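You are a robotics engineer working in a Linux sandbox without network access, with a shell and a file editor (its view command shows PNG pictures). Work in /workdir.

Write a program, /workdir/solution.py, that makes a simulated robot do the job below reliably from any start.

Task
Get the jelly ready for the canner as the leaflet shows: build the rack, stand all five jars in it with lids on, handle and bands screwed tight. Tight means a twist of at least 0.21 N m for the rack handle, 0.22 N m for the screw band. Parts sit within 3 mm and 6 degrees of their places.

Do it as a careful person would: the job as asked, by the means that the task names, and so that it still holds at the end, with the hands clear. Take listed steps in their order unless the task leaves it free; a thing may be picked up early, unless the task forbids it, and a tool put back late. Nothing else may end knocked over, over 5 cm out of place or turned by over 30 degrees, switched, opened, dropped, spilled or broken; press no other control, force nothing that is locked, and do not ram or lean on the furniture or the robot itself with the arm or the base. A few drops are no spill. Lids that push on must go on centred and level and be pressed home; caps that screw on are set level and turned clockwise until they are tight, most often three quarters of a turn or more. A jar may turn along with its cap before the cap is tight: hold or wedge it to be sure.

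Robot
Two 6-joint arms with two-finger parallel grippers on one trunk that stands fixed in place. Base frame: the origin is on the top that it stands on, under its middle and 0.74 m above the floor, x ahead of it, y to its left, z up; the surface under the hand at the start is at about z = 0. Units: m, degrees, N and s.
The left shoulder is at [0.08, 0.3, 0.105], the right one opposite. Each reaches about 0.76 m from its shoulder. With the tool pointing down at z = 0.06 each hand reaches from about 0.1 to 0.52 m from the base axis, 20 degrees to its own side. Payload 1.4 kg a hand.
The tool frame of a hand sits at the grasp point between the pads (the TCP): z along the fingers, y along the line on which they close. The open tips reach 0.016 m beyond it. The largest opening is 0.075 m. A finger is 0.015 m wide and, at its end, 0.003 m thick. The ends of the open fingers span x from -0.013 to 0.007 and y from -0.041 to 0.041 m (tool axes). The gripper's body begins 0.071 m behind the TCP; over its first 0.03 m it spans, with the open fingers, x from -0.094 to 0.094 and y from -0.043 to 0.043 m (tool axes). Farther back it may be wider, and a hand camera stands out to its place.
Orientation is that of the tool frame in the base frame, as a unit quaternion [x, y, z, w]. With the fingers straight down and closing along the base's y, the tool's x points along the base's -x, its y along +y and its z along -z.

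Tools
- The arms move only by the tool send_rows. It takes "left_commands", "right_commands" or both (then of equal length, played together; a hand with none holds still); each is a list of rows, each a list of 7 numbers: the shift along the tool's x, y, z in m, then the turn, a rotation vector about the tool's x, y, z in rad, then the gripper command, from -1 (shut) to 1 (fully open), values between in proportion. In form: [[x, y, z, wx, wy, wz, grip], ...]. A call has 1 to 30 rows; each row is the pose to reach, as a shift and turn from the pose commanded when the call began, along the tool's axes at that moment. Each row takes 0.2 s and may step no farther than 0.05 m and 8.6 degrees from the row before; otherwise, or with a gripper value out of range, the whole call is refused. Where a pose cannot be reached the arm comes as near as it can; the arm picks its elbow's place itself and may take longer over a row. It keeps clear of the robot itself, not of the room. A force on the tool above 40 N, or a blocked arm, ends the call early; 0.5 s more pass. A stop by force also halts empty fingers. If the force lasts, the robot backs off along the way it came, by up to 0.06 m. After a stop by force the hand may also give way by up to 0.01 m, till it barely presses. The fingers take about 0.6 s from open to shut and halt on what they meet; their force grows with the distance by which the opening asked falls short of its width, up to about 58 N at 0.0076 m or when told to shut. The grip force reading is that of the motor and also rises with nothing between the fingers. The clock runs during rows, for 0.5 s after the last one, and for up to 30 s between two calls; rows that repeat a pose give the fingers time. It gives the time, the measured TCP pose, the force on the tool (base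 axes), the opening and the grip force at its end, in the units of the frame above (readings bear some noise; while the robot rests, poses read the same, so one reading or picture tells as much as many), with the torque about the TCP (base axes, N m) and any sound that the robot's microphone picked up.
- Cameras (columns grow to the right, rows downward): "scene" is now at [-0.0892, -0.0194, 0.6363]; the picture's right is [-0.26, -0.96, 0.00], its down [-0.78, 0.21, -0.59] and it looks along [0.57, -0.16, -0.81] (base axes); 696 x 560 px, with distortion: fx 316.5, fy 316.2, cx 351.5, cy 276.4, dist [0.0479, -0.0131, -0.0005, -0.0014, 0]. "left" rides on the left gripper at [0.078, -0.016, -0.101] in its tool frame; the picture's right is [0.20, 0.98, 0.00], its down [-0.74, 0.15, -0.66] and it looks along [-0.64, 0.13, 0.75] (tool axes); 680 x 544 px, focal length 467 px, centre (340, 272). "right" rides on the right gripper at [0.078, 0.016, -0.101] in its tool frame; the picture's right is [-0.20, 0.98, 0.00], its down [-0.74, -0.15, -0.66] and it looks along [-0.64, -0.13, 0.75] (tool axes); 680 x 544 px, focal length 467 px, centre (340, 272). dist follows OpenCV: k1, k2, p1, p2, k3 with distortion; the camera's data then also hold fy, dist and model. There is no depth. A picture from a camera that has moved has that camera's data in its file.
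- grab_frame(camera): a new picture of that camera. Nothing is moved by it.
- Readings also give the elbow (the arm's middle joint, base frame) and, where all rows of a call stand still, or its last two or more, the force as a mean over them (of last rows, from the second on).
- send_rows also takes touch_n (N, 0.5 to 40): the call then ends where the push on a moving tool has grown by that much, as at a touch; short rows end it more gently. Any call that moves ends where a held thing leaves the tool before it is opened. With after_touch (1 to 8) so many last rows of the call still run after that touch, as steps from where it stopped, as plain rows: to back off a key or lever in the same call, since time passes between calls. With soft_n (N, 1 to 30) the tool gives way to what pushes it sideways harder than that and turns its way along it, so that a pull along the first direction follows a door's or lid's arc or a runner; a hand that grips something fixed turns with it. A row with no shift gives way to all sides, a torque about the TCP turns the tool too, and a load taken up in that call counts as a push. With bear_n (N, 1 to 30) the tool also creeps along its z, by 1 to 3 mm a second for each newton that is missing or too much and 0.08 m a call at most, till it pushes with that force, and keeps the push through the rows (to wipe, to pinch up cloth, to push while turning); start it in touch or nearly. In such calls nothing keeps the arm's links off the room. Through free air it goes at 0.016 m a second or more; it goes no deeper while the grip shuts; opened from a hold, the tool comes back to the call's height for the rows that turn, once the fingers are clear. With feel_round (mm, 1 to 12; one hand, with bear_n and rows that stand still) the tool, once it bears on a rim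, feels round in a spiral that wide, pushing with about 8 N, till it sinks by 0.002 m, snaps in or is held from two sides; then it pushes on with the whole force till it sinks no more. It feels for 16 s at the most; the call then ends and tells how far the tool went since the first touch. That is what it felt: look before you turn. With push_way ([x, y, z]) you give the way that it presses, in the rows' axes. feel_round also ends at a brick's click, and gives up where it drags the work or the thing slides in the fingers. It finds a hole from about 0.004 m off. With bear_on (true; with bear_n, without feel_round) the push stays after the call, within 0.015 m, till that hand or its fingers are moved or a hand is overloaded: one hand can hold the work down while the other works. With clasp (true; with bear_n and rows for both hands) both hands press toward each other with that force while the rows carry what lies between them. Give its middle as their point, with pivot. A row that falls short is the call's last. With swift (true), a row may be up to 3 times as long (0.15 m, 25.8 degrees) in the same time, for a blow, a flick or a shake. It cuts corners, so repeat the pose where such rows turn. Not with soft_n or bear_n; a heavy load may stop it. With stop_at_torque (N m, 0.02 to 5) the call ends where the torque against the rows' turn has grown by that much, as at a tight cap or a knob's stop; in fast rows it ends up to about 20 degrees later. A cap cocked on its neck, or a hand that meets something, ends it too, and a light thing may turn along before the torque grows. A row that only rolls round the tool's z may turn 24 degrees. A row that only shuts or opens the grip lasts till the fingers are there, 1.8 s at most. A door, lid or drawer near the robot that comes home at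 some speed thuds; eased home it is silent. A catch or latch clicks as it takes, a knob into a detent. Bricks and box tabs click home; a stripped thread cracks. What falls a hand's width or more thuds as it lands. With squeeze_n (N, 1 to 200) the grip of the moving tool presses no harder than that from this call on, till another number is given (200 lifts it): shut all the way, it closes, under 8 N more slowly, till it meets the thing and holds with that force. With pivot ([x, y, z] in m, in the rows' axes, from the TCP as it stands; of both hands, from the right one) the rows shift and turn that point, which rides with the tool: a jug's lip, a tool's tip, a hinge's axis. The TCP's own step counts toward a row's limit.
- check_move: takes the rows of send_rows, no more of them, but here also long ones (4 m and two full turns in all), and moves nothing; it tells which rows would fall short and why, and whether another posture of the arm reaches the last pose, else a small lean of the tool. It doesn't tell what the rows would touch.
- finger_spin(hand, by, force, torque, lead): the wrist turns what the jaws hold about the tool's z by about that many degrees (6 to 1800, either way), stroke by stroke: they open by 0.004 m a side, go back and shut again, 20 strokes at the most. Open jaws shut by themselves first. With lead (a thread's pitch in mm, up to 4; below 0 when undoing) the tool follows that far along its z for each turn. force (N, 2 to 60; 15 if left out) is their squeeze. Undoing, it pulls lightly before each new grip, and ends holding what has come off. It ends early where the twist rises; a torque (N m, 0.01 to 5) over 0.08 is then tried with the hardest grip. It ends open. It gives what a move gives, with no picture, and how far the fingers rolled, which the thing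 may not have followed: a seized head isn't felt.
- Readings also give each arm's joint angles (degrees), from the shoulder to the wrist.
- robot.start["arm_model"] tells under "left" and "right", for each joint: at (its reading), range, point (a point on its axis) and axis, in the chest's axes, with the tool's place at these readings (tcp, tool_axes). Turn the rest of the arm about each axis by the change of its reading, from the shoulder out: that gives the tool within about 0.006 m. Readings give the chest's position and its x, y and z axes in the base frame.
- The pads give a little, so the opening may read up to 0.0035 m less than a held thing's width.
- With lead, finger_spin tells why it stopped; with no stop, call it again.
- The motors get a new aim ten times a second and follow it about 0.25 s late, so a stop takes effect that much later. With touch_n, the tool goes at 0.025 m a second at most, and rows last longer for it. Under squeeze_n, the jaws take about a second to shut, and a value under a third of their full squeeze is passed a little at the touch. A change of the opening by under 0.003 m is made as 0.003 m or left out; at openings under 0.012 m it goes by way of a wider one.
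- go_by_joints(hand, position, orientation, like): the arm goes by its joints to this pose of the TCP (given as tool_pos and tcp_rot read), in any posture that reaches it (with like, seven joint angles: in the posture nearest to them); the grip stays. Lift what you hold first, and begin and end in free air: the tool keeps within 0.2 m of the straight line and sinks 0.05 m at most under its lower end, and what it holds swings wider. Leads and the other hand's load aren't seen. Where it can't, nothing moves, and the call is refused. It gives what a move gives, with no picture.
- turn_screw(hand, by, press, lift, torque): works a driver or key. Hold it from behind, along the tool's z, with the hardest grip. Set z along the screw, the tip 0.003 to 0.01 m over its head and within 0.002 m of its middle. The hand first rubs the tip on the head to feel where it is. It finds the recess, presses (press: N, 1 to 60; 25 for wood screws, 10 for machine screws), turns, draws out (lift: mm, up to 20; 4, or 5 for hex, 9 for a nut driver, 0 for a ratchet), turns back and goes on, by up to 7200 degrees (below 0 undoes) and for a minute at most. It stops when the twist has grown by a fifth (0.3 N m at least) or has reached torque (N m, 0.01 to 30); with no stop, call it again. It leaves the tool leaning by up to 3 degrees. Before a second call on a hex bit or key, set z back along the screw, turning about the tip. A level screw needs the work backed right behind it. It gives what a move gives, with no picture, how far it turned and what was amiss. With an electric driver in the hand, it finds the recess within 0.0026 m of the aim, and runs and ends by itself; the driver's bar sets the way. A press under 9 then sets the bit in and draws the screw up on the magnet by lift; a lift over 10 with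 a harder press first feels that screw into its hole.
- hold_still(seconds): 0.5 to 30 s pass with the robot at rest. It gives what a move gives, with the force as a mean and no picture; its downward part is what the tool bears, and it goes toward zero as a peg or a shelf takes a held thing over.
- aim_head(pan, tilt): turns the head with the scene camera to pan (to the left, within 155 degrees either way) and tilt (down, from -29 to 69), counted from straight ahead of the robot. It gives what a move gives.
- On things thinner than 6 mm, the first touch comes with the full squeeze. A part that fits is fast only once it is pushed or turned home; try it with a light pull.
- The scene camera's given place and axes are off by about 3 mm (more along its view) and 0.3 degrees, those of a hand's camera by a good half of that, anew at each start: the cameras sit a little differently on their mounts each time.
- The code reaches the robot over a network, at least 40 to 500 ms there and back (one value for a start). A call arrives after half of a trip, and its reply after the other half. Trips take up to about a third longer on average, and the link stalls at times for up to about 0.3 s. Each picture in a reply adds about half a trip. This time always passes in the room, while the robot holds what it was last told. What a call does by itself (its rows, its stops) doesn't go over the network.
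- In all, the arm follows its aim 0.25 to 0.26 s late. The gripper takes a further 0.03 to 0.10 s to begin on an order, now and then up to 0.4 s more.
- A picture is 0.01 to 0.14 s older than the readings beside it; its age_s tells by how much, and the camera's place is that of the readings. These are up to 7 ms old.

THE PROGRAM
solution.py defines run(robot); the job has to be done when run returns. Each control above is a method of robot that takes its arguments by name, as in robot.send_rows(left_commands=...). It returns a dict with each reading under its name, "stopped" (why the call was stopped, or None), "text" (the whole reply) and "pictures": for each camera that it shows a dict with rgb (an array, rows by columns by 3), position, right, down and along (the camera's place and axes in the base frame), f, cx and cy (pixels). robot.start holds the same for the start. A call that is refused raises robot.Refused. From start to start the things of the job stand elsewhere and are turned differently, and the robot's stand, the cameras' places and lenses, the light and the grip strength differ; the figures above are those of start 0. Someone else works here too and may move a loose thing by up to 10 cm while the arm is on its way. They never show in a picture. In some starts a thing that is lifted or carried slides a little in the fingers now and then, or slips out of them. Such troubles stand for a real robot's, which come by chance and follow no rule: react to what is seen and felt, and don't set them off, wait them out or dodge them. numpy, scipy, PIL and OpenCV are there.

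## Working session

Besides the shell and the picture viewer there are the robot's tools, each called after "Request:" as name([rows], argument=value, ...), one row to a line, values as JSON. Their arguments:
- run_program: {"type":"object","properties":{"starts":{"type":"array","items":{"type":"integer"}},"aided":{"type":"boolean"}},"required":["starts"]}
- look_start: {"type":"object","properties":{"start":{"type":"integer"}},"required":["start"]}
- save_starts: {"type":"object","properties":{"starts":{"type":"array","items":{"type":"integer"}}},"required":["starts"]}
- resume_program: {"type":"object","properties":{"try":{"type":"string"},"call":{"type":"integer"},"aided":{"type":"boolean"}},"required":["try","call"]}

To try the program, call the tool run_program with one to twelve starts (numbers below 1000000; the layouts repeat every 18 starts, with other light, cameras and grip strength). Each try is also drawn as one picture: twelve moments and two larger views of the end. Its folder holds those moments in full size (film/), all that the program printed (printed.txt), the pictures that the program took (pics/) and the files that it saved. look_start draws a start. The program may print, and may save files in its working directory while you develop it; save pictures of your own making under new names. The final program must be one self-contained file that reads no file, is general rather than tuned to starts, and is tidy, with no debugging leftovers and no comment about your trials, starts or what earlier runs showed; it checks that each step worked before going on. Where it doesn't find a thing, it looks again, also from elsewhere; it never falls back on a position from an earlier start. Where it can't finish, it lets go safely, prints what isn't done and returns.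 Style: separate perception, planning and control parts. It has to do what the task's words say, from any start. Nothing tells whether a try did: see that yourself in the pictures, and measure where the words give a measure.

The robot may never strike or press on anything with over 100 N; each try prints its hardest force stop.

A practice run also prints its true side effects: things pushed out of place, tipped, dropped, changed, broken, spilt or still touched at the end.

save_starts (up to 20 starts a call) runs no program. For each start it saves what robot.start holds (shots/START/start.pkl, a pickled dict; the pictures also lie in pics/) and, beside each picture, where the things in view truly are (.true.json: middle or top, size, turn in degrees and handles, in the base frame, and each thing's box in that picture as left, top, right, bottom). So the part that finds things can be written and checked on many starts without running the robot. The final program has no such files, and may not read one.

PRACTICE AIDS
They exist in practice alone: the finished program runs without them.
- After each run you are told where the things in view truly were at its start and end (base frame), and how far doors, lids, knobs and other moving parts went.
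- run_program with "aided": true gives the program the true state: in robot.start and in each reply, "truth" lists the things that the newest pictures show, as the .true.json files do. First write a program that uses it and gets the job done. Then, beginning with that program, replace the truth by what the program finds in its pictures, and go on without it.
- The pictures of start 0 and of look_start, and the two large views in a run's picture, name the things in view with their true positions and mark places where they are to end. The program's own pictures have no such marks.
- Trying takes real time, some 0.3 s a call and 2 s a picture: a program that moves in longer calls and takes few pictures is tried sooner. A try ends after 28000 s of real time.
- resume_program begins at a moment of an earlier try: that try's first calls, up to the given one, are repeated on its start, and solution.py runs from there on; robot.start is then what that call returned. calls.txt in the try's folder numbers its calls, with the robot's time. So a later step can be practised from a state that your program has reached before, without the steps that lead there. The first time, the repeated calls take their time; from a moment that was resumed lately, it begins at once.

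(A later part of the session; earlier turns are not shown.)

View /workdir/tmp/o.png

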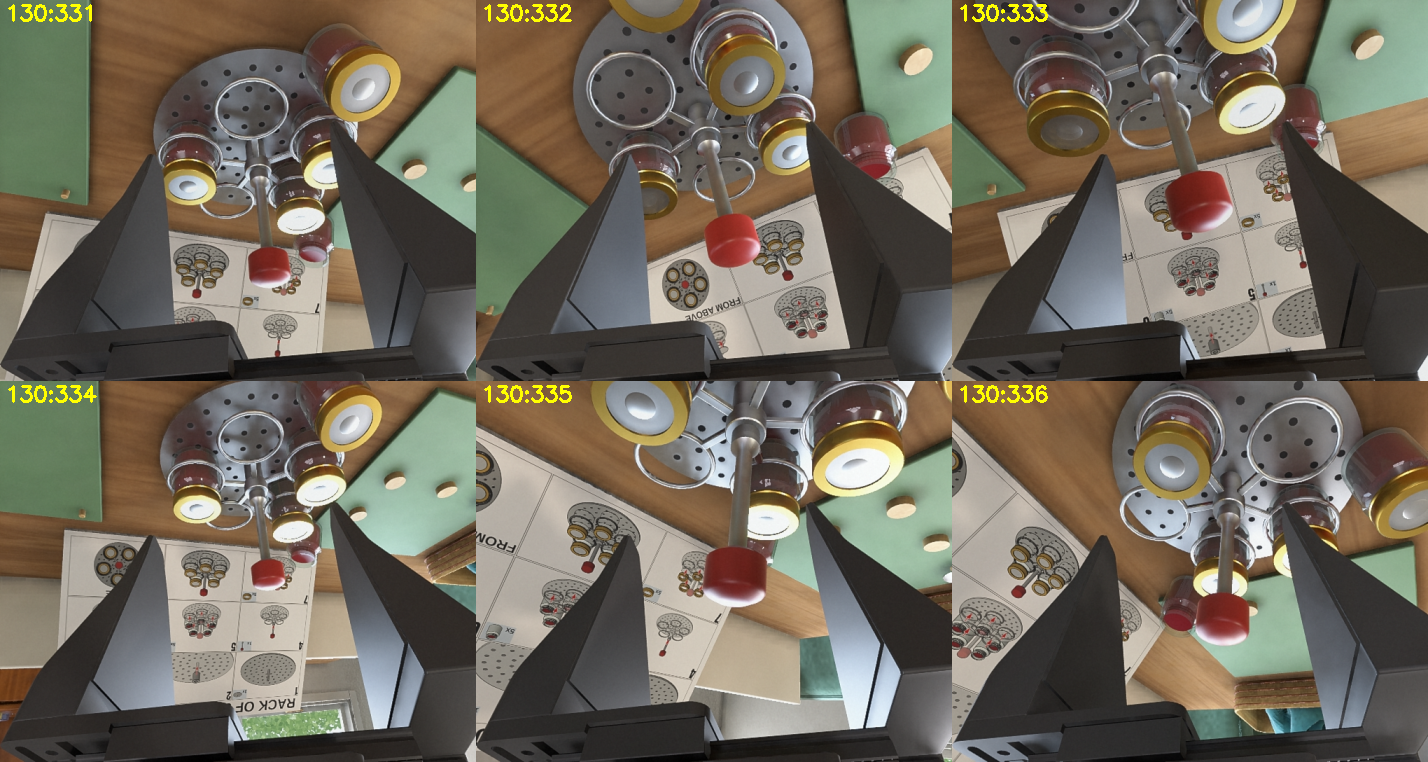

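```bash
cd /workdir/dev/src; wc -l *; cat 00_head* 10_kin* 20_view*
```

```text
    16 00_head.py
   159 10_kin.py
   207 20_view.py
   247 21_fit.py
    38 22_hand.py
   155 23_parts.py
    93 24_survey.py
   243 25_world.py
   267 26_close.py
   217 30_room.py
   285 31_plan.py
   255 40_arm.py
   347 41_hand.py
   372 50_job.py
  2901 total
import copy
import itertools
from collections import Counter
from contextlib import contextmanager, suppress
from dataclasses import dataclass, replace
from functools import cache, cached_property, lru_cache
from operator import itemgetter

import cv2
import numpy as np
from scipy.optimize import least_squares
from scipy.spatial import cKDTree
from scipy.spatial.transform import Rotation

first, second = itemgetter(0), itemgetter(1)

# ---------------------------------------------------------------------------
# Geometry and the arms' kinematics
# ---------------------------------------------------------------------------

UP = np.array([0.0, 0.0, 1.0])
SIDES = ('left', 'right')
BASES = {'left': np.array([0.06, 0.3, 0.0]), 'right': np.array([0.06, -0.3, 0.0])}
TOOL_DOWN = np.diag([-1.0, 1.0, -1.0])
JOINT_AXES = np.array([[0, 0, 1], [0, 1, 0], [0, 1, 0], [0, 1, 0], [-1, 0, 0], [0, 0, -1]], float)
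JOINT_POINTS = np.array([[0, 0, 0], [0.02, 0, 0.105], [0.02, 0, 0.369],
                         [0.265, 0, 0.429], [0.265, 0, 0.355], [0.265, 0, 0.355]])
FULL_OPENING = 0.075
HOME_TCP = np.array([0.221, 0, 0.1887])
WRIST_CENTRE = np.array([-0.044, 0, -0.1663])    # in tool axes
JOINT_LOW = np.radians([-148, -88, -55, -178, -88, -118])
JOINT_HIGH = np.radians([148, 118, 85, -2, 88, 118])
LINK_MASSES = ((1, 1.47, (0.02, 0, 0.24)), (2, 1.0, (0.14, 0, 0.42)), (3, 0.47, (0.29, 0, 0.39)),
               (4, 0.4, (0.265, 0, 0.34)), (5, 0.75, (0.255, 0, 0.28)))


def opposite(side):
    return SIDES[side == 'left']


def unit(v):
    return np.asarray(v, float) / np.linalg.norm(v)


def distance(a, b):
    """The distance between two points as seen from above."""
    return np.hypot(a[0] - b[0], a[1] - b[1])


def bearing(v):
    return np.arctan2(v[1], v[0])


def heading(angle):
    return np.array([np.cos(angle), np.sin(angle), 0.0])


def rot(vector):
    return cv2.Rodrigues(np.asarray(vector, float))[0]


def rotvec(matrix):
    return Rotation.from_matrix(matrix).as_rotvec()


def pose(turn=None, place=(0, 0, 0)):
    matrix = np.eye(4)
    if turn is not None:
        matrix[:3, :3] = turn
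    matrix[:3, 3] = place
    return matrix


def inverse(frame):
    return pose(frame[:3, :3].T, -frame[:3, :3].T @ frame[:3, 3])


def apply(frame, points):
    return np.asarray(points, float) @ frame[:3, :3].T + frame[:3, 3]


def shifted(frame, shift):
    return pose(frame[:3, :3], frame[:3, 3] + shift)


def nudge(six):
    return pose(rot(six[3:6]), six[:3])


def gap(a, b):
    """Shift and turn, in base axes, that take frame a to frame b."""
    return np.r_[b[:3, 3] - a[:3, 3], rotvec(b[:3, :3] @ a[:3, :3].T)]


def blend(a, b, part):
    step = gap(a, b) * part
    return pose(rot(step[3:]) @ a[:3, :3], a[:3, 3] + step[:3])


def nearest_rotation(columns):
    u, _, v = np.linalg.svd(np.column_stack(columns))
    return u @ v


def link_frames(side, q, stand=np.eye(4)):
    frame, frames = stand @ pose(place=BASES[side]), []
    for axis, point, angle in zip(JOINT_AXES, JOINT_POINTS, q):
        turn = rot(axis * angle)
        frame = frame @ pose(turn, point - turn @ point)
        frames.append(frame)
    return frames


def forward(side, q, stand=np.eye(4)):
    return link_frames(side, q, stand)[-1] @ pose(TOOL_DOWN, HOME_TCP)


def joint_lines(frames):
    axes = np.array([f[:3, :3] @ axis for f, axis in zip(frames, JOINT_AXES)])
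    points = np.array([apply(f, point) for f, point in zip(frames, JOINT_POINTS)])
    return axes, points


def jacobian(side, q):
    frames = link_frames(side, q)
    axes, points = joint_lines(frames)
    return np.vstack([np.cross(axes, apply(frames[-1], HOME_TCP) - points).T, axes.T])


def gravity_torques(q):
    frames = link_frames('left', q)
    axes, points = joint_lines(frames)
    torques = np.zeros(6)
    for link, mass, centre in LINK_MASSES:
        arm = apply(frames[link], centre) - points
        torques[:link + 1] += 9.81 * mass * (axes[:, 1] * arm[:, 0] - axes[:, 0] * arm[:, 1])[:link + 1]
    return torques


def solve_joints(side, tool):
    """The joint angles that give this tool pose, or None beyond the arm's length."""
    wrist = apply(tool, WRIST_CENTRE) - BASES[side]
    swing = bearing(wrist)
    m = rot((0, 0, -swing)) @ tool[:3, :3] @ TOOL_DOWN
    pitch = np.arctan2(m[0, 2], m[2, 2])
    out = np.hypot(wrist[0], wrist[1]) + 0.074 * np.sin(pitch) - 0.02
    high = wrist[2] + 0.074 * np.cos(pitch) - 0.105
    upper, fore = 0.264, np.hypot(0.245, 0.06)
    cosine = (out ** 2 + high ** 2 - upper ** 2 - fore ** 2) / (2 * upper * fore)
    if abs(cosine) > 1:
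        return None
    bend = np.arccos(cosine)
    shoulder = np.arctan2(out, high) - np.arctan2(fore * np.sin(bend), upper + fore * cosine)
    elbow = bend - np.arctan2(0.245, 0.06)
    return np.array([swing, shoulder, elbow, pitch - shoulder - elbow,
                     np.arcsin(np.clip(m[1, 2], -1, 1)), -np.arctan2(m[1, 0], m[1, 1])])


def shoulder_lever(side, q, point):
    """How far a point sinks for each radian that the shoulder turns."""
    return (point - BASES[side]) @ heading(q[0]) - JOINT_POINTS[1, 0]


def tool_pose(place, yaw, lean=0.0):
    """Fingers down with the camera looking along yaw, then tipped that way by lean."""
    return pose(rot((0, 0, yaw)) @ rot((0, -lean, 0)) @ TOOL_DOWN, place)


def camera_mount(side):
    s = 1 if side == 'right' else -1
    turn = nearest_rotation([(-0.203 * s, 0.9792, 0), (-0.7385, -0.1535 * s, -0.6567),
                             (-0.643, -0.133 * s, 0.7542)])
    return pose(turn, (0.0778, 0.0161 * s, -0.1013))


# ---------------------------------------------------------------------------
# Perception: pictures and the rack plate
# ---------------------------------------------------------------------------

PLATE_RADIUS, PLATE_TOP = 0.104, 0.006
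PLATE_HOLES = np.array([radius * heading(2 * np.pi * k / count)
                        for radius, count in ((0.028, 10), (0.048, 15), (0.068, 20), (0.088, 25))
                        for k in range(count)])
TABLE_SPOTS = np.stack(np.meshgrid(np.arange(-0.04, 0.56, 0.01), np.arange(-0.5, 0.5, 0.01), [0.0]), -1)[:, :, 0]

# Log ratios of red and of blue to green, counted from those of the table's wood.
COLOURS = {'wood': (0.02, 0), 'mat': (-0.51, 0.16), 'steel': (-0.29, 0.36), 'jelly': (0.18, 0.3),
           'knob': (0.72, 0.28), 'gold': (-0.14, -0.25), 'cloth': (-0.8, 0.45)}


class View:
    """An undistorted picture with its camera's pose and the part of it that the robot hides."""

    def __init__(self, picture, frame=None):
        self.rgb = np.ascontiguousarray(picture['rgb'])
        self.focal = picture['f']
        self.centre = np.array([picture['cx'], picture['cy']]) - 0.5
        self.matrix = np.array([[self.focal, 0, self.centre[0]], [0, self.focal, self.centre[1]], [0, 0, 1]])
        self.hidden = np.zeros(self.rgb.shape[:2], np.uint8)
        if 'dist' in picture:
            lens = self.matrix.copy()
            lens[1, 1] = picture['fy']
            self.rgb, shown = (cv2.undistort(image, lens, np.array(picture['dist'], float), None, self.matrix)
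                               for image in (self.rgb, 255 - self.hidden))
            self.hidden = cv2.dilate((shown < 255).view(np.uint8), np.ones((5, 5)))
        self.told = pose(nearest_rotation([picture[k] for k in ('right', 'down', 'along')]), picture['position'])
        self.frame = self.told if frame is None else frame

    @property
    def eye(self):
        return self.frame[:3, 3]

    @cached_property
    def slopes(self):
        """The colour structure tensor (xx, xy, yy) of the picture's log tones."""
        tone = np.log(cv2.GaussianBlur(self.rgb.astype(np.float32), (0, 0), 0.7) + 30)
        du, dv = (cv2.Sobel(tone, cv2.CV_32F, *order) / 4 for order in ((1, 0), (0, 1)))
        return np.dstack([(du * du).sum(2), (du * dv).sum(2), (dv * dv).sum(2)])

    @cached_property
    def shares(self):
        """For each colour, how much each pixel has of it."""
        tones = np.log(cv2.GaussianBlur(self.rgb.astype(np.float32), (0, 0), 0.6) + 4)
        chroma = tones[..., [0, 2]] - tones[..., 1:2]
        pixels = self.project(TABLE_SPOTS)
        table = sample(chroma, pixels)[self.shows(pixels)]
        wood = table[(table[:, 0] > 0.15) & (table[:, 1] < -0.15)]
        chroma -= np.median(wood, 0) if len(wood) > 20 else (0.3, -0.42)
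        likeness = np.array([np.exp(-np.sum((chroma - c) ** 2, -1) / 0.03) for c in COLOURS.values()], np.float32)
        shares = dict(zip(COLOURS, likeness / (likeness.sum(0) + 1e-3)))
        return dict(shares, red=shares['jelly'] + shares['knob'])

    def copy(self):
        """The same picture with a mask of its own."""
        twin = copy.copy(self)
        twin.hidden = self.hidden.copy()
        return twin

    def project(self, points):
        local = (np.asarray(points, float) - self.eye) @ self.frame[:3, :3]
        return local[..., :2] / np.maximum(local[..., 2:], 1e-3) * self.focal + self.centre

    def rays(self, pixels):
        flat = (np.asarray(pixels, float) - self.centre) / self.focal
        return np.concatenate([flat, np.ones(flat.shape[:-1] + (1,))], -1) @ self.frame[:3, :3].T

    def on_level(self, pixels, height):
        rays = self.rays(pixels)
        return self.eye + rays * (height - self.eye[2]) / np.minimum(rays[..., 2:], -1e-3)

    def shows(self, pixels, border=3):
        rows, columns = self.hidden.shape
        u, v = pixels[..., 0], pixels[..., 1]
        inside = (u > border) & (v > border) & (u < columns - 1 - border) & (v < rows - 1 - border)
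        return inside & (self.hidden[np.where(inside, v, 0).astype(int), np.where(inside, u, 0).astype(int)] == 0)

    def hide(self, corners, spare=3):
        """Masks the outline of a convex body."""
        ahead = corners[(corners - self.eye) @ self.frame[:3, 2] > 0.004]
        if len(ahead) > 2:
            hull = cv2.convexHull(np.clip(self.project(ahead), -9000, 9000).round().astype(np.int32))
            cv2.fillConvexPoly(self.hidden, hull, 1)
            cv2.polylines(self.hidden, [hull], True, 1, 2 * spare + 1)


def sample(image, pixels):
    grid = np.asarray(pixels, np.float32).reshape(-1, pixels.shape[-2], 2)
    values = cv2.remap(image, grid, None, cv2.INTER_LINEAR, borderMode=cv2.BORDER_REPLICATE)
    return values.reshape(pixels.shape[:-1] + image.shape[2:])


def dark_spots(view):
    """Centres of small dark grey ellipses, in pixels."""
    grey = cv2.GaussianBlur(view.rgb.astype(np.float32).mean(2), (0, 0), 0.8)
    ground = cv2.morphologyEx(grey, cv2.MORPH_CLOSE, cv2.getStructuringElement(cv2.MORPH_ELLIPSE, (31, 31)))
    count, labels, boxes, centres = cv2.connectedComponentsWithStats((grey < 0.8 * ground).astype(np.uint8))
    spots = []
    for label in range(1, count):
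        left, top, wide, high, area = boxes[label]
        if not 14 < area < 700:
            continue
        patch = labels[top:top + high, left:left + wide] == label
        thin, long = np.linalg.eigvalsh(np.cov(np.nonzero(patch)))
        colour = view.rgb[top:top + high, left:left + wide][patch].mean(0)
        if long < 8 * thin and area > 3.8 * np.pi * np.sqrt(thin * long) and np.ptp(colour) < 0.3 * colour.max():
            spots.append(centres[label])
    spots = np.reshape(spots, (-1, 2))
    return spots[view.shows(spots, 8)]


def grow_hole_match(seen, placed, seed):
    """Extends a match of two holes to all seen ones. Returns which fit, and their holes."""
    holes = cKDTree(PLATE_HOLES[:, :2])
    for reach in (0.04, 0.06, 0.09, 0.3, 0.3):
        miss, index = holes.query(placed)
        use = (miss < 0.004) & (np.linalg.norm(seen - seen[seed], axis=1) < reach)
        if use.sum() < 6:
            return np.zeros(len(seen), bool), index
        if reach < 0.05:
            spread = np.c_[seen, np.ones(len(seen))]
            placed = spread @ np.linalg.lstsq(spread[use], PLATE_HOLES[index[use], :2], rcond=None)[0]
        elif (mapping := cv2.findHomography(seen[use], PLATE_HOLES[index[use], :2])[0]) is not None:
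            placed = cv2.perspectiveTransform(seen[None], mapping)[0]
    miss, index = holes.query(placed)
    return miss < 0.0008, index


def match_holes(seen):
    """Pairs spots, given on the plate's level, with the hole pattern."""
    near, holes = cKDTree(seen), cKDTree(PLATE_HOLES[:, :2])
    spots, pattern = seen @ (1, 1j), PLATE_HOLES[:, :2] @ (1, 1j)
    one_fifth = np.flatnonzero((np.angle(pattern) + 0.01) % (2 * np.pi) < 0.4 * np.pi)
    best = np.zeros(len(seen), bool), None
    for a in np.argsort(near.query(seen, 7)[0].sum(1))[:4]:
        b = near.query(seen[a], 2)[1][1]
        for i in one_fifth:
            for j in holes.query(PLATE_HOLES[i, :2], 7)[1][1:]:
                scale = (pattern[j] - pattern[i]) / (spots[b] - spots[a])
                if 0.75 < abs(scale) < 1.3:
                    placed = (spots - spots[a]) * scale + pattern[i]
                    match = grow_hole_match(seen, np.c_[placed.real, placed.imag], a)
                    best = max(best, match, key=lambda m: m[0].sum())
        if best[0].sum() > 0.8 * len(seen):
            break
    return best


def sight_plate(view, middle):
    """The plate's pose in the camera's frame and the number of holes seen, or None."""
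    spots = dark_spots(view)
    seen = view.on_level(spots, PLATE_TOP)[:, :2]
    near = np.linalg.norm(seen - middle[:2], axis=1) < 0.15
    if near.sum() < 16:
        return None
    fits, index = match_holes(seen[near])
    if fits.sum() < max(16, 0.55 * near.sum()):
        return None
    holes, spots = PLATE_HOLES[index[fits]], spots[near][fits]
    _, turn, place = cv2.solvePnP(holes, spots, view.matrix, None, flags=cv2.SOLVEPNP_IPPE)
    turn, place = cv2.solvePnPRefineLM(holes, spots, view.matrix, None, turn, place)
    return pose(rot(turn.ravel()), place.ravel()), int(fits.sum())


def plate_pose(values):
    return pose(rot((0, 0, values[2])), (values[0], values[1], PLATE_TOP))


def fifths(a, b):
    """The turn, by whole fifths, that brings one pose of the plate nearest to another. Its holes repeat so."""
    return pose(rot(UP * 0.4 * np.pi * np.round(bearing((inverse(a) @ b)[:3, 0]) / (0.4 * np.pi))))


def calibrate(sightings, guesses, middle):
    """Fits both arms' models and the plate's pose to sightings of the plate, whose middle the head has seen.

    Returns the models, the plate's pose and each sighting's remaining error in m."""
    size = len(ArmModel.SPREAD)
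    torques = [gravity_torques(s['read']) for s in sightings]

    def seen_plate(models, s, torque):
        model = models[s['side']]
        return model.tool(model.true_joints(s['read'], s['ways'], torque)) @ model.mount @ s['plate']

    def unpack(x):
        return ({side: ArmModel(side, guesses[side].mount, guesses[side].home, x[k * size:(k + 1) * size])
                 for k, side in enumerate(SIDES)}, plate_pose(x[-3:]))

    def errors(x):
        models, plate = unpack(x)
        seen = [seen_plate(models, sighting, torque) for sighting, torque in zip(sightings, torques)]
        return np.array([gap(plate @ fifths(plate, each), each) for each in seen])

    def residuals(x):
        return np.r_[(errors(x) / np.repeat([0.0004, 0.002], 3)).ravel(), x[:-3] / np.tile(ArmModel.SPREAD, 2),
                     (x[-3:-1] - middle[:2]) / 0.003]

    rough = seen_plate(guesses, sightings[0], torques[0])
    start = np.r_[np.zeros(2 * size), rough[:2, 3], bearing(rough[:3, 0])]
    x = least_squares(residuals, start, x_scale=np.r_[np.tile(ArmModel.SPREAD, 2), 0.01, 0.01, 0.04], max_nfev=8).x
    return *unpack(x), np.linalg.norm(errors(x)[:, :3], axis=1)
```

```bash
cd /workdir/dev/src; cat 21_fit* 22_hand* 23_parts*
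```

```text
# ---------------------------------------------------------------------------
# Perception: fitting a part's outline to a picture
# ---------------------------------------------------------------------------

EDGE_LEVEL = 0.12    # change of tone over two pixels that counts as half an edge


def ring(count):
    """Outward directions and tangents round a level circle."""
    angles = (np.arange(count) + 0.5) * 2 * np.pi / count
    out = np.c_[np.cos(angles), np.sin(angles), np.zeros(count)]
    return out, np.cross(UP, out)


def along_line(a, b, count):
    a, b = np.asarray(a, float), np.asarray(b, float)
    return a + (np.arange(count)[:, None] + 0.5) / count * (b - a), np.tile(unit(b - a), (count, 1))


class Lines:
    """A shape whose outline is the same straight edges from every side: (from, to, number of points)."""

    middle = np.zeros(3)

    def __init__(self, edges):
        self.traced = tuple(map(np.vstack, zip(*(along_line(*edge) for edge in edges))))

    def outline(self, eye):
        return self.traced


class Turned:
    """A part that is round about its z, with its origin in its foot. Sizes are (radius, height) in mm."""

    def __init__(self, solid, rims, walls=()):
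        self.rims = np.reshape(rims, (-1, 2)) / 1000
        self.walls = np.reshape(walls, (-1, 2, 2)) / 1000
        self.middle = np.mean(solid, 0) * (0, 0.001) @ [[0, 0, 0], UP]
        section = np.zeros((520, 160), np.uint8)
        both_halves = [(20 + 4 * (r if r > 0 else -5), 20 + 4 * z) for r, z in solid]
        cv2.fillPoly(section, [np.round(both_halves).astype(np.int32)], 1)
        self.section = cv2.erode(section, np.ones((3, 3), np.uint8))

    def contains(self, points):
        column = np.minimum(20.5 + 4000 * np.hypot(points[..., 0], points[..., 1]), 159).astype(int)
        return self.section[np.clip(20.5 + 4000 * points[..., 2], 0, 519).astype(int), column]

    def blocks(self, points, eye):
        """Whether the part itself stands between these points and the eye."""
        way = (eye - points) / np.linalg.norm(eye - points, axis=1, keepdims=True)
        return self.contains(points[:, None] + way[:, None] * np.geomspace(0.0008, 0.12, 60)[:, None]).any(1)

    def edges(self, eye):
        pieces = []
        for radius, height in self.rims:
            out, tangent = ring(int(14 + 1500 * radius))
            pieces.append((out * radius + height * UP, tangent))
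        for (r0, z0), (r1, z1) in self.walls:
            cosine = (r0 + (r1 - r0) / (z1 - z0) * (eye[2] - z0)) / max(np.hypot(eye[0], eye[1]), 1e-6)
            for turn in (-1, 1) if abs(cosine) < 1 else ():
                out = heading(bearing(eye) + turn * np.arccos(cosine))
                pieces.append(along_line(out * r0 + z0 * UP, out * r1 + z1 * UP, int(2 + 400 * abs(z1 - z0))))
        return pieces

    def outline(self, eye):
        """Points on the edges that show from the eye, and the edges' directions there."""
        points, tangents = map(np.vstack, zip(*self.edges(eye)))
        shown = ~self.blocks(points, eye)
        return points[shown], tangents[shown]


class Wheel(Turned):
    """A turned part with level rings of round section: wires, or the rounded edges of a knob."""

    def __init__(self, hub, ring_middles, ring_radius, wire_radius):
        super().__init__(*hub)
        self.ring_middles, self.ring_radius, self.wire_radius = ring_middles, ring_radius, wire_radius

    def edges(self, eye):
        pieces = super().edges(eye)
        out, tangent = ring(24)
        for middle in self.ring_middles:
            wire = middle + out * self.ring_radius
            across = np.cross(tangent, eye - wire)
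            across *= self.wire_radius / np.linalg.norm(across, axis=1, keepdims=True)
            pieces += [(wire + across, tangent), (wire - across, tangent)]
        return pieces


class Group:
    """Parts, each a shape and a pose, as one shape. Others may stand in the way without counting to it."""

    middle = np.zeros(3)

    def __init__(self, members, screens=()):
        self.members, self.screens = list(members), list(screens)

    def outline(self, eye):
        pieces = []
        for member in self.members:
            shape, frame = member
            points, tangents = shape.outline(apply(inverse(frame), eye))
            points, tangents = apply(frame, points), tangents @ frame[:3, :3].T
            for other in self.members + self.screens:
                if other is not member and len(points):
                    shown = ~other[0].blocks(apply(inverse(other[1]), points), apply(inverse(other[1]), eye))
                    points, tangents = points[shown], tangents[shown]
            pieces.append((points, tangents))
        return tuple(map(np.vstack, zip(*pieces)))


class Paint:
    """The coloured surfaces of a round part: for each colour a line of (radius, height) in mm, from below upward."""

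    def __init__(self, **lines):
        out, self.patches = ring(16)[0], {}
        for colour, line in lines.items():
            points, faces = [], []
            for a, b in itertools.pairwise(np.array(line) / 1000):
                spots = along_line(a, b, int(np.linalg.norm(b - a) / 0.008) + 1)[0]
                outward, upward = (b - a) / len(spots)
                points += [radius * out + height * UP for radius, height in spots]
                faces += [radius * (upward * out - outward * UP) for radius, _ in spots]
            self.patches[colour] = np.vstack(points), np.vstack(faces)

    def cover(self, view, turns, places):
        """For each pose, how much of the picture these surfaces would fill, and how much of that has their colours."""
        filled = matched = 1e-9
        for colour, patch in self.patches.items():
            points, faces = (vectors @ turns.transpose(0, 2, 1) for vectors in patch)
            rays = view.eye - points - places[:, None]
            pixels = view.project(view.eye - rays)
            sizes = view.shows(pixels) * np.maximum(np.sum(faces * rays, -1), 0) / np.sum(rays ** 2, -1) ** 1.5
            filled += sizes.sum(1)
            matched += np.sum(sizes * sample(view.shares[colour], pixels), 1)
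        return np.array([filled, matched])

    def share(self, view, frame):
        """How much of these surfaces shows in the right colours, from 0 to 1."""
        filled, matched = self.cover(view, frame[None, :3, :3], frame[None, :3, 3])[:, 0]
        return matched / filled


def trace(view, shape, frame):
    """The outline of a shape where the picture shows it: base-frame points, pixels and pixel normals."""
    points, tangents = shape.outline(apply(inverse(frame), view.eye))
    points, tangents = apply(frame, points), tangents @ frame[:3, :3].T
    pixels = view.project(points)
    way = view.project(points + 1e-4 * tangents) - pixels
    normals = way[:, ::-1] * (1, -1) / np.maximum(np.linalg.norm(way, axis=1, keepdims=True), 1e-9)
    shown = view.shows(pixels)
    return points[shown], pixels[shown], normals[shown]


def point_weights(view, points, pixels):
    """Lets outline points count for less where they crowd together, as on a rim that is seen edge on."""
    apart = 0.0014 * view.focal / np.linalg.norm(points.mean(0) - view.eye)
    return 1 / cKDTree(pixels).query_ball_point(pixels, apart, return_length=True)


def edge_strength(view, pixels, normals):
    """How plainly an edge runs through each pixel across its normal, from 0 to 1."""
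    xx, xy, yy = np.moveaxis(sample(view.slopes, pixels), -1, 0)
    across = np.abs(xx * normals[..., 0] ** 2 + 2 * xy * normals[..., 0] * normals[..., 1] + yy * normals[..., 1] ** 2)
    plain = np.maximum(np.sqrt(across) - np.sqrt(np.abs(xx + yy - across)), 0)
    return plain / (plain + EDGE_LEVEL)


def nearest_edges(view, pixels, normals, reach):
    """For each pixel, the distance along its normal to the likeliest edge, and that edge's strength."""
    steps = np.arange(-np.ceil(2 * reach) - 1, np.ceil(2 * reach) + 2) / 2
    line = pixels[:, None] + normals[:, None] * steps[:, None]
    sideways = normals[:, None, ::-1] * (1.3, -1.3)
    strength = sum(edge_strength(view, line + k * sideways, normals[:, None]) for k in (-1, 0, 1)) / 3
    before, peak, after = strength[:, :-2], strength[:, 1:-1], strength[:, 2:]
    merit = np.where((peak > before) & (peak >= after), peak, 0) * np.exp(-(steps[1:-1] / reach) ** 2)
    best = np.arange(len(pixels)), merit.argmax(1)
    bend = np.minimum(before[best] - 2 * peak[best] + after[best], -1e-6)
    distance = steps[1:-1][best[1]] + np.clip(0.25 * (before[best] - after[best]) / bend, -0.25, 0.25)
    return distance, np.where(merit[best] > 0, peak[best], 0)


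def best_shifts(view, pixels, normals, weights, reach, count):
    """The shifts of an outline in the picture, within reach, that lay it on most edges."""
    steps = np.arange(-reach, reach + 1, 1.5)
    shifts = np.stack(np.meshgrid(steps, steps), -1).reshape(-1, 2)
    thin = slice(None, None, len(pixels) // 120 + 1)
    score = (edge_strength(view, shifts[:, None] + pixels[thin], normals[thin]) @ weights[thin]).reshape(len(steps), -1)
    score = cv2.GaussianBlur(score.astype(np.float32), (0, 0), 0.8)
    peaks = np.flatnonzero(score == cv2.dilate(score, np.ones((5, 5), np.uint8)))
    return shifts[peaks[np.argsort(-score.ravel()[peaks])[:count]]]


def settle_outline(view, shape, frame, guess, spread, axes, reaches):
    """Draws the outline onto the nearest edges, held near the guess by the spread of each motion."""
    to_base = np.kron(np.eye(2), axes)
    for reach in reaches:
        points, pixels, normals = trace(view, shape, frame)
        if len(points) < 12:
            break
        distance, strength = nearest_edges(view, pixels, normals, reach)
        strength *= point_weights(view, points, pixels)
        pivot, held = apply(frame, shape.middle), apply(guess, shape.middle)
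        slope = np.stack([np.sum((view.project(points + 1e-5 * a) - pixels) * normals, 1) for a in np.eye(3)], 1) * 1e5
        rates = np.c_[slope, np.cross(points - pivot, slope)] @ to_base * spread
        strayed = np.r_[pivot - held, gap(guess, frame)[3:]] @ to_base / spread
        step = np.zeros(6)
        for _ in range(5):
            weight = 0.4 * strength / (1 + ((distance - rates @ step) / (0.3 * reach)) ** 2) ** 2
            step = np.linalg.solve((rates.T * weight) @ rates + np.eye(6), (rates.T * weight) @ distance - strayed)
        step = to_base @ (step * spread)
        frame = pose(rot(step[3:]), pivot + step[:3]) @ shifted(frame, -pivot)
    return frame


def support(view, shape, frame):
    """How well the picture bears out this pose, from 0 to 1."""
    points, pixels, normals = trace(view, shape, frame)
    if len(pixels) < 12:
        return 0.0
    distance, strength = nearest_edges(view, pixels, normals, 2)
    return float(np.average(np.minimum(strength / 0.4, 1) * np.exp(-(distance / 1.2) ** 2),
                            weights=point_weights(view, points, pixels)))


def fit_outline(view, shape, guesses, spread, search, axes=np.eye(3), paint=None):
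    """The pose, within `search` m of one of the guesses, that fits the picture best, and its support.

    The first guess is the likeliest one, and wins where another is barely better. A paint helps to choose."""
    best = 0.0, guesses[0], 0.0
    for guess in guesses:
        points, pixels, normals = trace(view, shape, guess)
        if len(points) < 12:
            continue
        middle = apply(guess, shape.middle)
        scale = view.focal / ((middle - view.eye) @ view.frame[:3, 2])
        wide = axes * np.asarray(spread[:3]) ** 2 @ axes.T
        rates = np.stack([view.project(middle + 1e-4 * a) - view.project(middle) for a in np.eye(3)], 1) * 1e4
        for shift in best_shifts(view, pixels, normals, point_weights(view, points, pixels), min(search * scale, 70), 3):
            start = shifted(guess, wide @ rates.T @ np.linalg.solve(rates @ wide @ rates.T, shift))
            frame = settle_outline(view, shape, start, guess, np.asarray(spread), axes, (5, 4, 3, 2.5, 2, 2))
            fit = support(view, shape, frame)
            merit = fit + 0.02 * (guess is guesses[0]) + (0.5 * paint.share(view, frame) if paint else 0)
            best = max(best, (merit, frame, fit), key=first)
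    return best[1:]


# ---------------------------------------------------------------------------
# Perception: the hand in its own camera
# ---------------------------------------------------------------------------

# The hand's build in tool axes, in mm. A finger's y counts outward from its pad.
FINGER_EDGE = np.array([(9.8, 30.7, -50.7), (6, 7.4, -12.1), (5.8, 2.6, 15.8), (5.3, 0, 15.4),
                        (-5.4, 0.1, 15.4), (-17.9, 0.1, 1.5), (-49.2, 2.2, -33.2)]) / 1000
FINGER_LEVELS = np.array([(15.5, -5.5, 5.7, 2.6), (1.5, -18, 6, 6.5), (-12, -30, 6.3, 10.5), (-33, -50, 7, 17),
                          (-45, -68, 7, 21), (-50, -91, 7, 23), (-66, -91, 7, 23)]) / 1000    # z, x from, x to, thickness
PALM = np.array([(x, y, z) for x in (-94, 6) for y in (-43, 43) for z in (-62, -86)]) / 1000


def finger_slices(width):
    """For each finger, its cross sections from tip to root as four corners each."""
    return np.array([[[(x, sign * (width / 2 + y), z) for x, y in ((low, 0), (high, 0), (high, thick), (low, thick))]
                      for z, low, high, thick in FINGER_LEVELS] for sign in (-1, 1)])


def hide_hand(view, tool, width):
    for finger in finger_slices(width):
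        for piece in zip(finger, finger[1:]):
            view.hide(apply(tool, np.vstack(piece)))
    view.hide(apply(tool, PALM * (1, 1.8, 1)))


def find_mount(side, views):
    """Where a hand's camera truly sits, from the open fingers in pictures with differing backgrounds."""
    mount = camera_mount(side)
    view = views[0].copy()
    view.frame, view.hidden = mount, np.zeros_like(view.hidden)
    view.slopes = np.median([other.slopes for other in views], 0)
    guesses = [pose(place=mount[:3, 2] * depth) for depth in (-0.004, 0, 0.004)]
    fingers = [(FINGER_EDGE + (0, FULL_OPENING / 2, 0)) * (1, sign, 1) for sign in (-1, 1)]
    edges = Lines(edge for corners in fingers for edge in zip(corners, corners[1:], (12, 14, 3, 6, 10, 12)))
    frame, fit = fit_outline(view, edges, guesses, np.full(6, 0.003), 0.005)
    return inverse(frame) @ mount if fit > 0.55 else None


# ---------------------------------------------------------------------------
# The parts
# ---------------------------------------------------------------------------

LEANS = (-30, -20, -10, 0, 10, 20, 30, 40)
STEEP_LEANS = (-90, -75, -60, -52, -45, -38, 45, 52, 60, 75, 90)
CROSS_LEANS = (-120, -105, -90, -75, -60, 75, 90, 105, 120)
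KNOB_LEANS = (-90, -75, -60, -10, 0, 10, 15, 20, 30, 40, 45, 52, 60, 75, 90)    # at which the knob doesn't hide the rod


@dataclass(frozen=True)
class Grip:
    """A way to hold a part between the pads."""

    height: float           # of the gripped spot over the part's foot
    width: float
    depth: float = 0.008    # how far beyond the TCP that spot lies
    squeeze: float = 25
    leans: tuple = LEANS    # angles in degrees that the hand may make with the part's axis
    play: float = 0.016     # how much wider the fingers open to pass it
    rescue: bool = False    # only for a part that has fallen

    @property
    def opening(self):
        return self.width + self.play


@dataclass(eq=False)
class Kind:
    """What is known of a sort of part. Heights count from its foot."""

    name: str
    shape: Turned
    hull: list              # cylinders (radius, from, to) that enclose it
    marks: list             # spots (colour, point, size) by which it shows from afar
    least: tuple            # how well those marks and its outline have to show
    rests: list             # poses in which it may lie on a level top
    seat: float             # height of its foot in the finished rack
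    entry: float            # height of its foot where it begins to go into that seat
    grips: list             # the first is the one by which it is put there
    count: int = 1
    paint: Paint = None     # for finding it however it has fallen
    falls: tuple = ()       # further poses in which it may lie once it has been dropped
    slack: float = 0.0003   # how far off its seat's axis it may be as it goes in
    folds: int = 36         # turns about its z that leave it the same
    weight: float = 0.1
    tilt: float = 1.0       # how far it may be tipped on its way
    seat_leans: tuple = (-30, 40)    # how far the hand may lean, in degrees, and still see it go in
    fussy: float = 1.5      # how much a lean counts against a grasp there


def lying(middle, height, headings, slope=0.0):
    """Poses on the side, with the point `middle` of the axis over the origin at that height."""
    return [pose(rot(UP * np.radians(angle)) @ rot((0, np.pi / 2 - slope, 0)), height * UP) @ pose(place=-middle * UP)
            for angle in headings]


RINGS = [0.0658 * heading(0.4 * np.pi * k) for k in range(5)]
STUD_TOP, PUCK_TOP, KNOB, BAND_ON_JAR = 0.053, 0.017, 0.099, 0.0513
BAND_SECTION = np.array([(22.4, 0), (24.6, 0), (24.6, 13.5), (17.1, 13.5)]) / 1000
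JAR_BODY = [(0, 3.4), (23.2, 3.4), (23.2, 40.6), (17.45, 47.7)]
JELLY = [(0, 4), (23, 4), (23, 40), (17.5, 48), (17.5, 51)]
JAR_RIMS = [(23.2, 3.4), (23.2, 40.6), (26, 2.2)]
JAR_WALLS = [[(23.2, 3.4), (23.2, 40.6)], [(26, 1), (26, 40.6)], [(23.2, 40.6), (17.45, 47.7)]]
LIDDED_JAR = Turned(JAR_BODY + [(17.45, 62), (22, 62), (22, 63.3), (0, 63.3)],
                    JAR_RIMS + [(22, 62), (22, 63.3), (8, 63.3)], JAR_WALLS)
BELLY_GRIPS = [Grip(height, 0.052, 0.008, 40, LEANS + STEEP_LEANS, 0.014, True) for height in (0.033, 0.018)]
PLATE = Turned([(0, 0), (30, 0), (30, 6), (0, 6)], [(104, 6)])

SPACER = Kind(
    'spacer', Turned([(4.35, 0), (10, 0), (10, 26), (4.35, 26)],
                     [(9.3, 26), (5.05, 26), (10, 0.75), (5.05, 0)], [[(10, 1), (10, 25)]]),
    hull=[(0.01, 0, 0.026)], marks=[('steel', z * UP, 0.005) for z in (0.007, 0.019)], least=(0.25, 0.45),
    rests=[pose()] + lying(0.013, 0.01, range(0, 180, 20)), seat=0.006, entry=STUD_TOP,
    grips=[Grip(0.019, 0.02, squeeze=20, leans=LEANS + STEEP_LEANS)])
DIVIDER = Kind(
    'divider', Wheel(([(4.6, 0), (13, 0), (13, 14), (4.6, 14)], [(12.3, 14), (4.6, 14)], [[(13, 3), (13, 13)]]),
                     [middle + 0.0019 * UP for middle in RINGS], 0.02945, 0.0016),
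    hull=[(0.097, 0, 0.0035), (0.013, 0, 0.014)],
    marks=[('steel', middle + 0.0295 * out, 0.002) for middle in RINGS for out in ring(8)[0]], least=(0.025, 0.42),
    rests=[pose(rot(UP * np.radians(angle))) for angle in range(0, 72, 4)], seat=0.032, entry=STUD_TOP, folds=5,
    grips=[Grip(0.009, 0.025, 0.0115, 40)], weight=0.5)
HANDLE = Kind(
    'handle', Wheel(([(0, 0), (8.3, 0), (9, 0.7), (9, 11.3), (5, 15.3), (5, 86.3), (11, 86.3), (14.4, 87.7),
                      (15.8, 91.1), (15.8, 106.9), (14.4, 110.3), (11, 111.7), (0, 111.7)], [(9, 0.7), (9, 11.3)],
                     [[(9, 0.7), (9, 11.3)], [(5, 15.3), (5, 86.3)], [(15.8, 91.1), (15.8, 106.9)]]),
                    [0.0911 * UP, 0.1069 * UP], 0.011, 0.0048),
    hull=[(0.009, 0, 0.086), (0.016, 0.086, 0.112)],
    marks=[('knob', KNOB * UP, 0.008)] + [('steel', z * UP, 0.003) for z in np.arange(0.005, 0.08, 0.014)],
    least=(0.08, 0.52), rests=[pose()] + lying(KNOB, 0.0165, range(0, 360, 6), 0.078), seat=0.046, entry=STUD_TOP,
    grips=[Grip(KNOB, 0.0316, 0.003, 40, KNOB_LEANS)]
    + [Grip(height, 0.01, 0.011, 40, CROSS_LEANS, 0.012) for height in (0.055, 0.03)],
    weight=0.5, seat_leans=(-60, 20))
JAR = Kind(
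    'jar', Turned(JAR_BODY + [(17.45, 53.6), (0, 53.6)], JAR_RIMS + [(17.45, 53.6), (20.8, 61), (17.6, 61)], JAR_WALLS),
    hull=[(0.026, 0, 0.047), (0.022, 0.047, 0.062)],
    marks=[('jelly', 0.012 * UP, 0.012)] + [('red', z * UP, 0.012) for z in (0.005, 0.025, 0.05)], least=(0.25, 0.25),
    rests=[pose()], falls=lying(0.031, 0.026, range(0, 360, 20)), seat=0.006, entry=0.036, count=5, slack=0.0007,
    grips=[Grip(0.055, 0.042, leans=LEANS + STEEP_LEANS), *BELLY_GRIPS],
    weight=1.3, tilt=0.2, paint=Paint(red=JELLY + [(0, 53)]))
LID = Kind(
    'lid', Turned([(0, 0), (22, 0), (22, 1.3), (0, 1.3)], [(22, 1.3), (22, 0), (8, 1.3)]),
    hull=[(0.022, 0, 0.002)], marks=[('steel', 0.014 * out, 0.009) for out in ring(8)[0]], least=(0.1, 0.6),
    rests=[pose(place=0.011 * UP)], falls=[pose(place=0.002 * UP)], seat=0.068, entry=0.07, count=5, slack=0.0004,
    grips=[Grip(0.0005, 0.044, 0.0122, 8)], seat_leans=(-20, 40), fussy=3)
BAND = Kind(
    'band', Turned([(22.4, 0), (24.6, 0), (24.5, 12.8), (23.85, 13.5), (17.1, 13.5), (17.1, 12.5), (22.4, 12.5)],
                   [(23.85, 13.5), (17.1, 13.5), (24.6, 0.1), (24.25, 2.35), (22.4, 0)], [[(24.55, 3), (24.55, 12)]]),
    hull=[(0.0246, 0, 0.0135)], marks=[('gold', 0.021 * out + 0.012 * UP, 0.004) for out in ring(10)[0]],
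    least=(0.08, 0.45), rests=[pose()], seat=0.062, entry=0.0693, count=5, seat_leans=(-20, 40), fussy=6,
    paint=Paint(gold=[(17.1, 12.5), (22.4, 12.5), (22.4, 0), (24.6, 0), (24.6, 13.5), (17.1, 13.5)]),
    falls=[pose(rot((0, np.pi, 0)), 0.0135 * UP)] + lying(0.00675, 0.0246, range(0, 360, 20)),
    grips=[Grip(0.008, 0.0495, 0.009, leans=LEANS + (-135, -120, -90, -60, -45, 45, 60, 90, 120, 135))])
SEALED_JAR = replace(
    JAR, name='sealed jar',
    shape=Turned(JAR_BODY + [(17.45, 51.3), (24.6, 51.3), (24.5, 64.1), (23.85, 64.8), (0, 64.8)],
                 JAR_RIMS + [(23.85, 64.8), (17.1, 64.8), (24.6, 51.4), (24.25, 53.65)],
                 JAR_WALLS + [[(24.55, 54.3), (24.55, 63.3)]]),
    hull=[(0.026, 0, 0.065)], marks=[('red', z * UP, 0.012) for z in (0.008, 0.03)] + [('gold', 0.058 * UP, 0.012)],
    least=(0.1, 0.25), grips=[Grip(BAND_ON_JAR + 0.008, 0.0495, 0.009, 60, LEANS + STEEP_LEANS), *BELLY_GRIPS],
    weight=1.4, tilt=0.3, paint=Paint(red=JELLY, gold=[(18, 51.3), (24.6, 51.3), (24.6, 64.8), (17.1, 64.8)]))
GLASS_GRIP = Grip(0.016, 0.052, 0.004, 60, play=0.023)
KINDS = (SPACER, DIVIDER, HANDLE, JAR, LID, BAND)    # in the leaflet's order


def hull_points(kind, frame):
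    return apply(frame, np.vstack([ring(int(8 + 500 * radius))[0] * radius + z * UP for radius, low, high in kind.hull
                                   for z in np.linspace(low, high, int((high - low) / 0.012) + 2)]))


@dataclass(eq=False)
class Part:
    kind: Kind
    frame: np.ndarray
    sure: bool = False    # seen from close by, or set down by a hand
    misses: int = 0       # how often the fingers have failed to grip it

    @property
    def middle(self):
        return apply(self.frame, self.kind.hull[-1][2] / 2 * UP)

    @property
    def upright(self):
        return abs(self.frame[2, 2]) > 0.7

    def near(self, others, reach):
        return any(distance(self.middle, other.middle) < reach for other in others)

    def columns(self):
        """The room that it takes, as columns for a map of heights."""
        slope = np.hypot(*self.frame[:2, 2])
        ends = [(apply(self.frame, [low * UP, high * UP]), radius) for radius, low, high in self.kind.hull]
        return [(axis, radius, axis[:, 2].max() + radius * slope) for axis, radius in ends]
```

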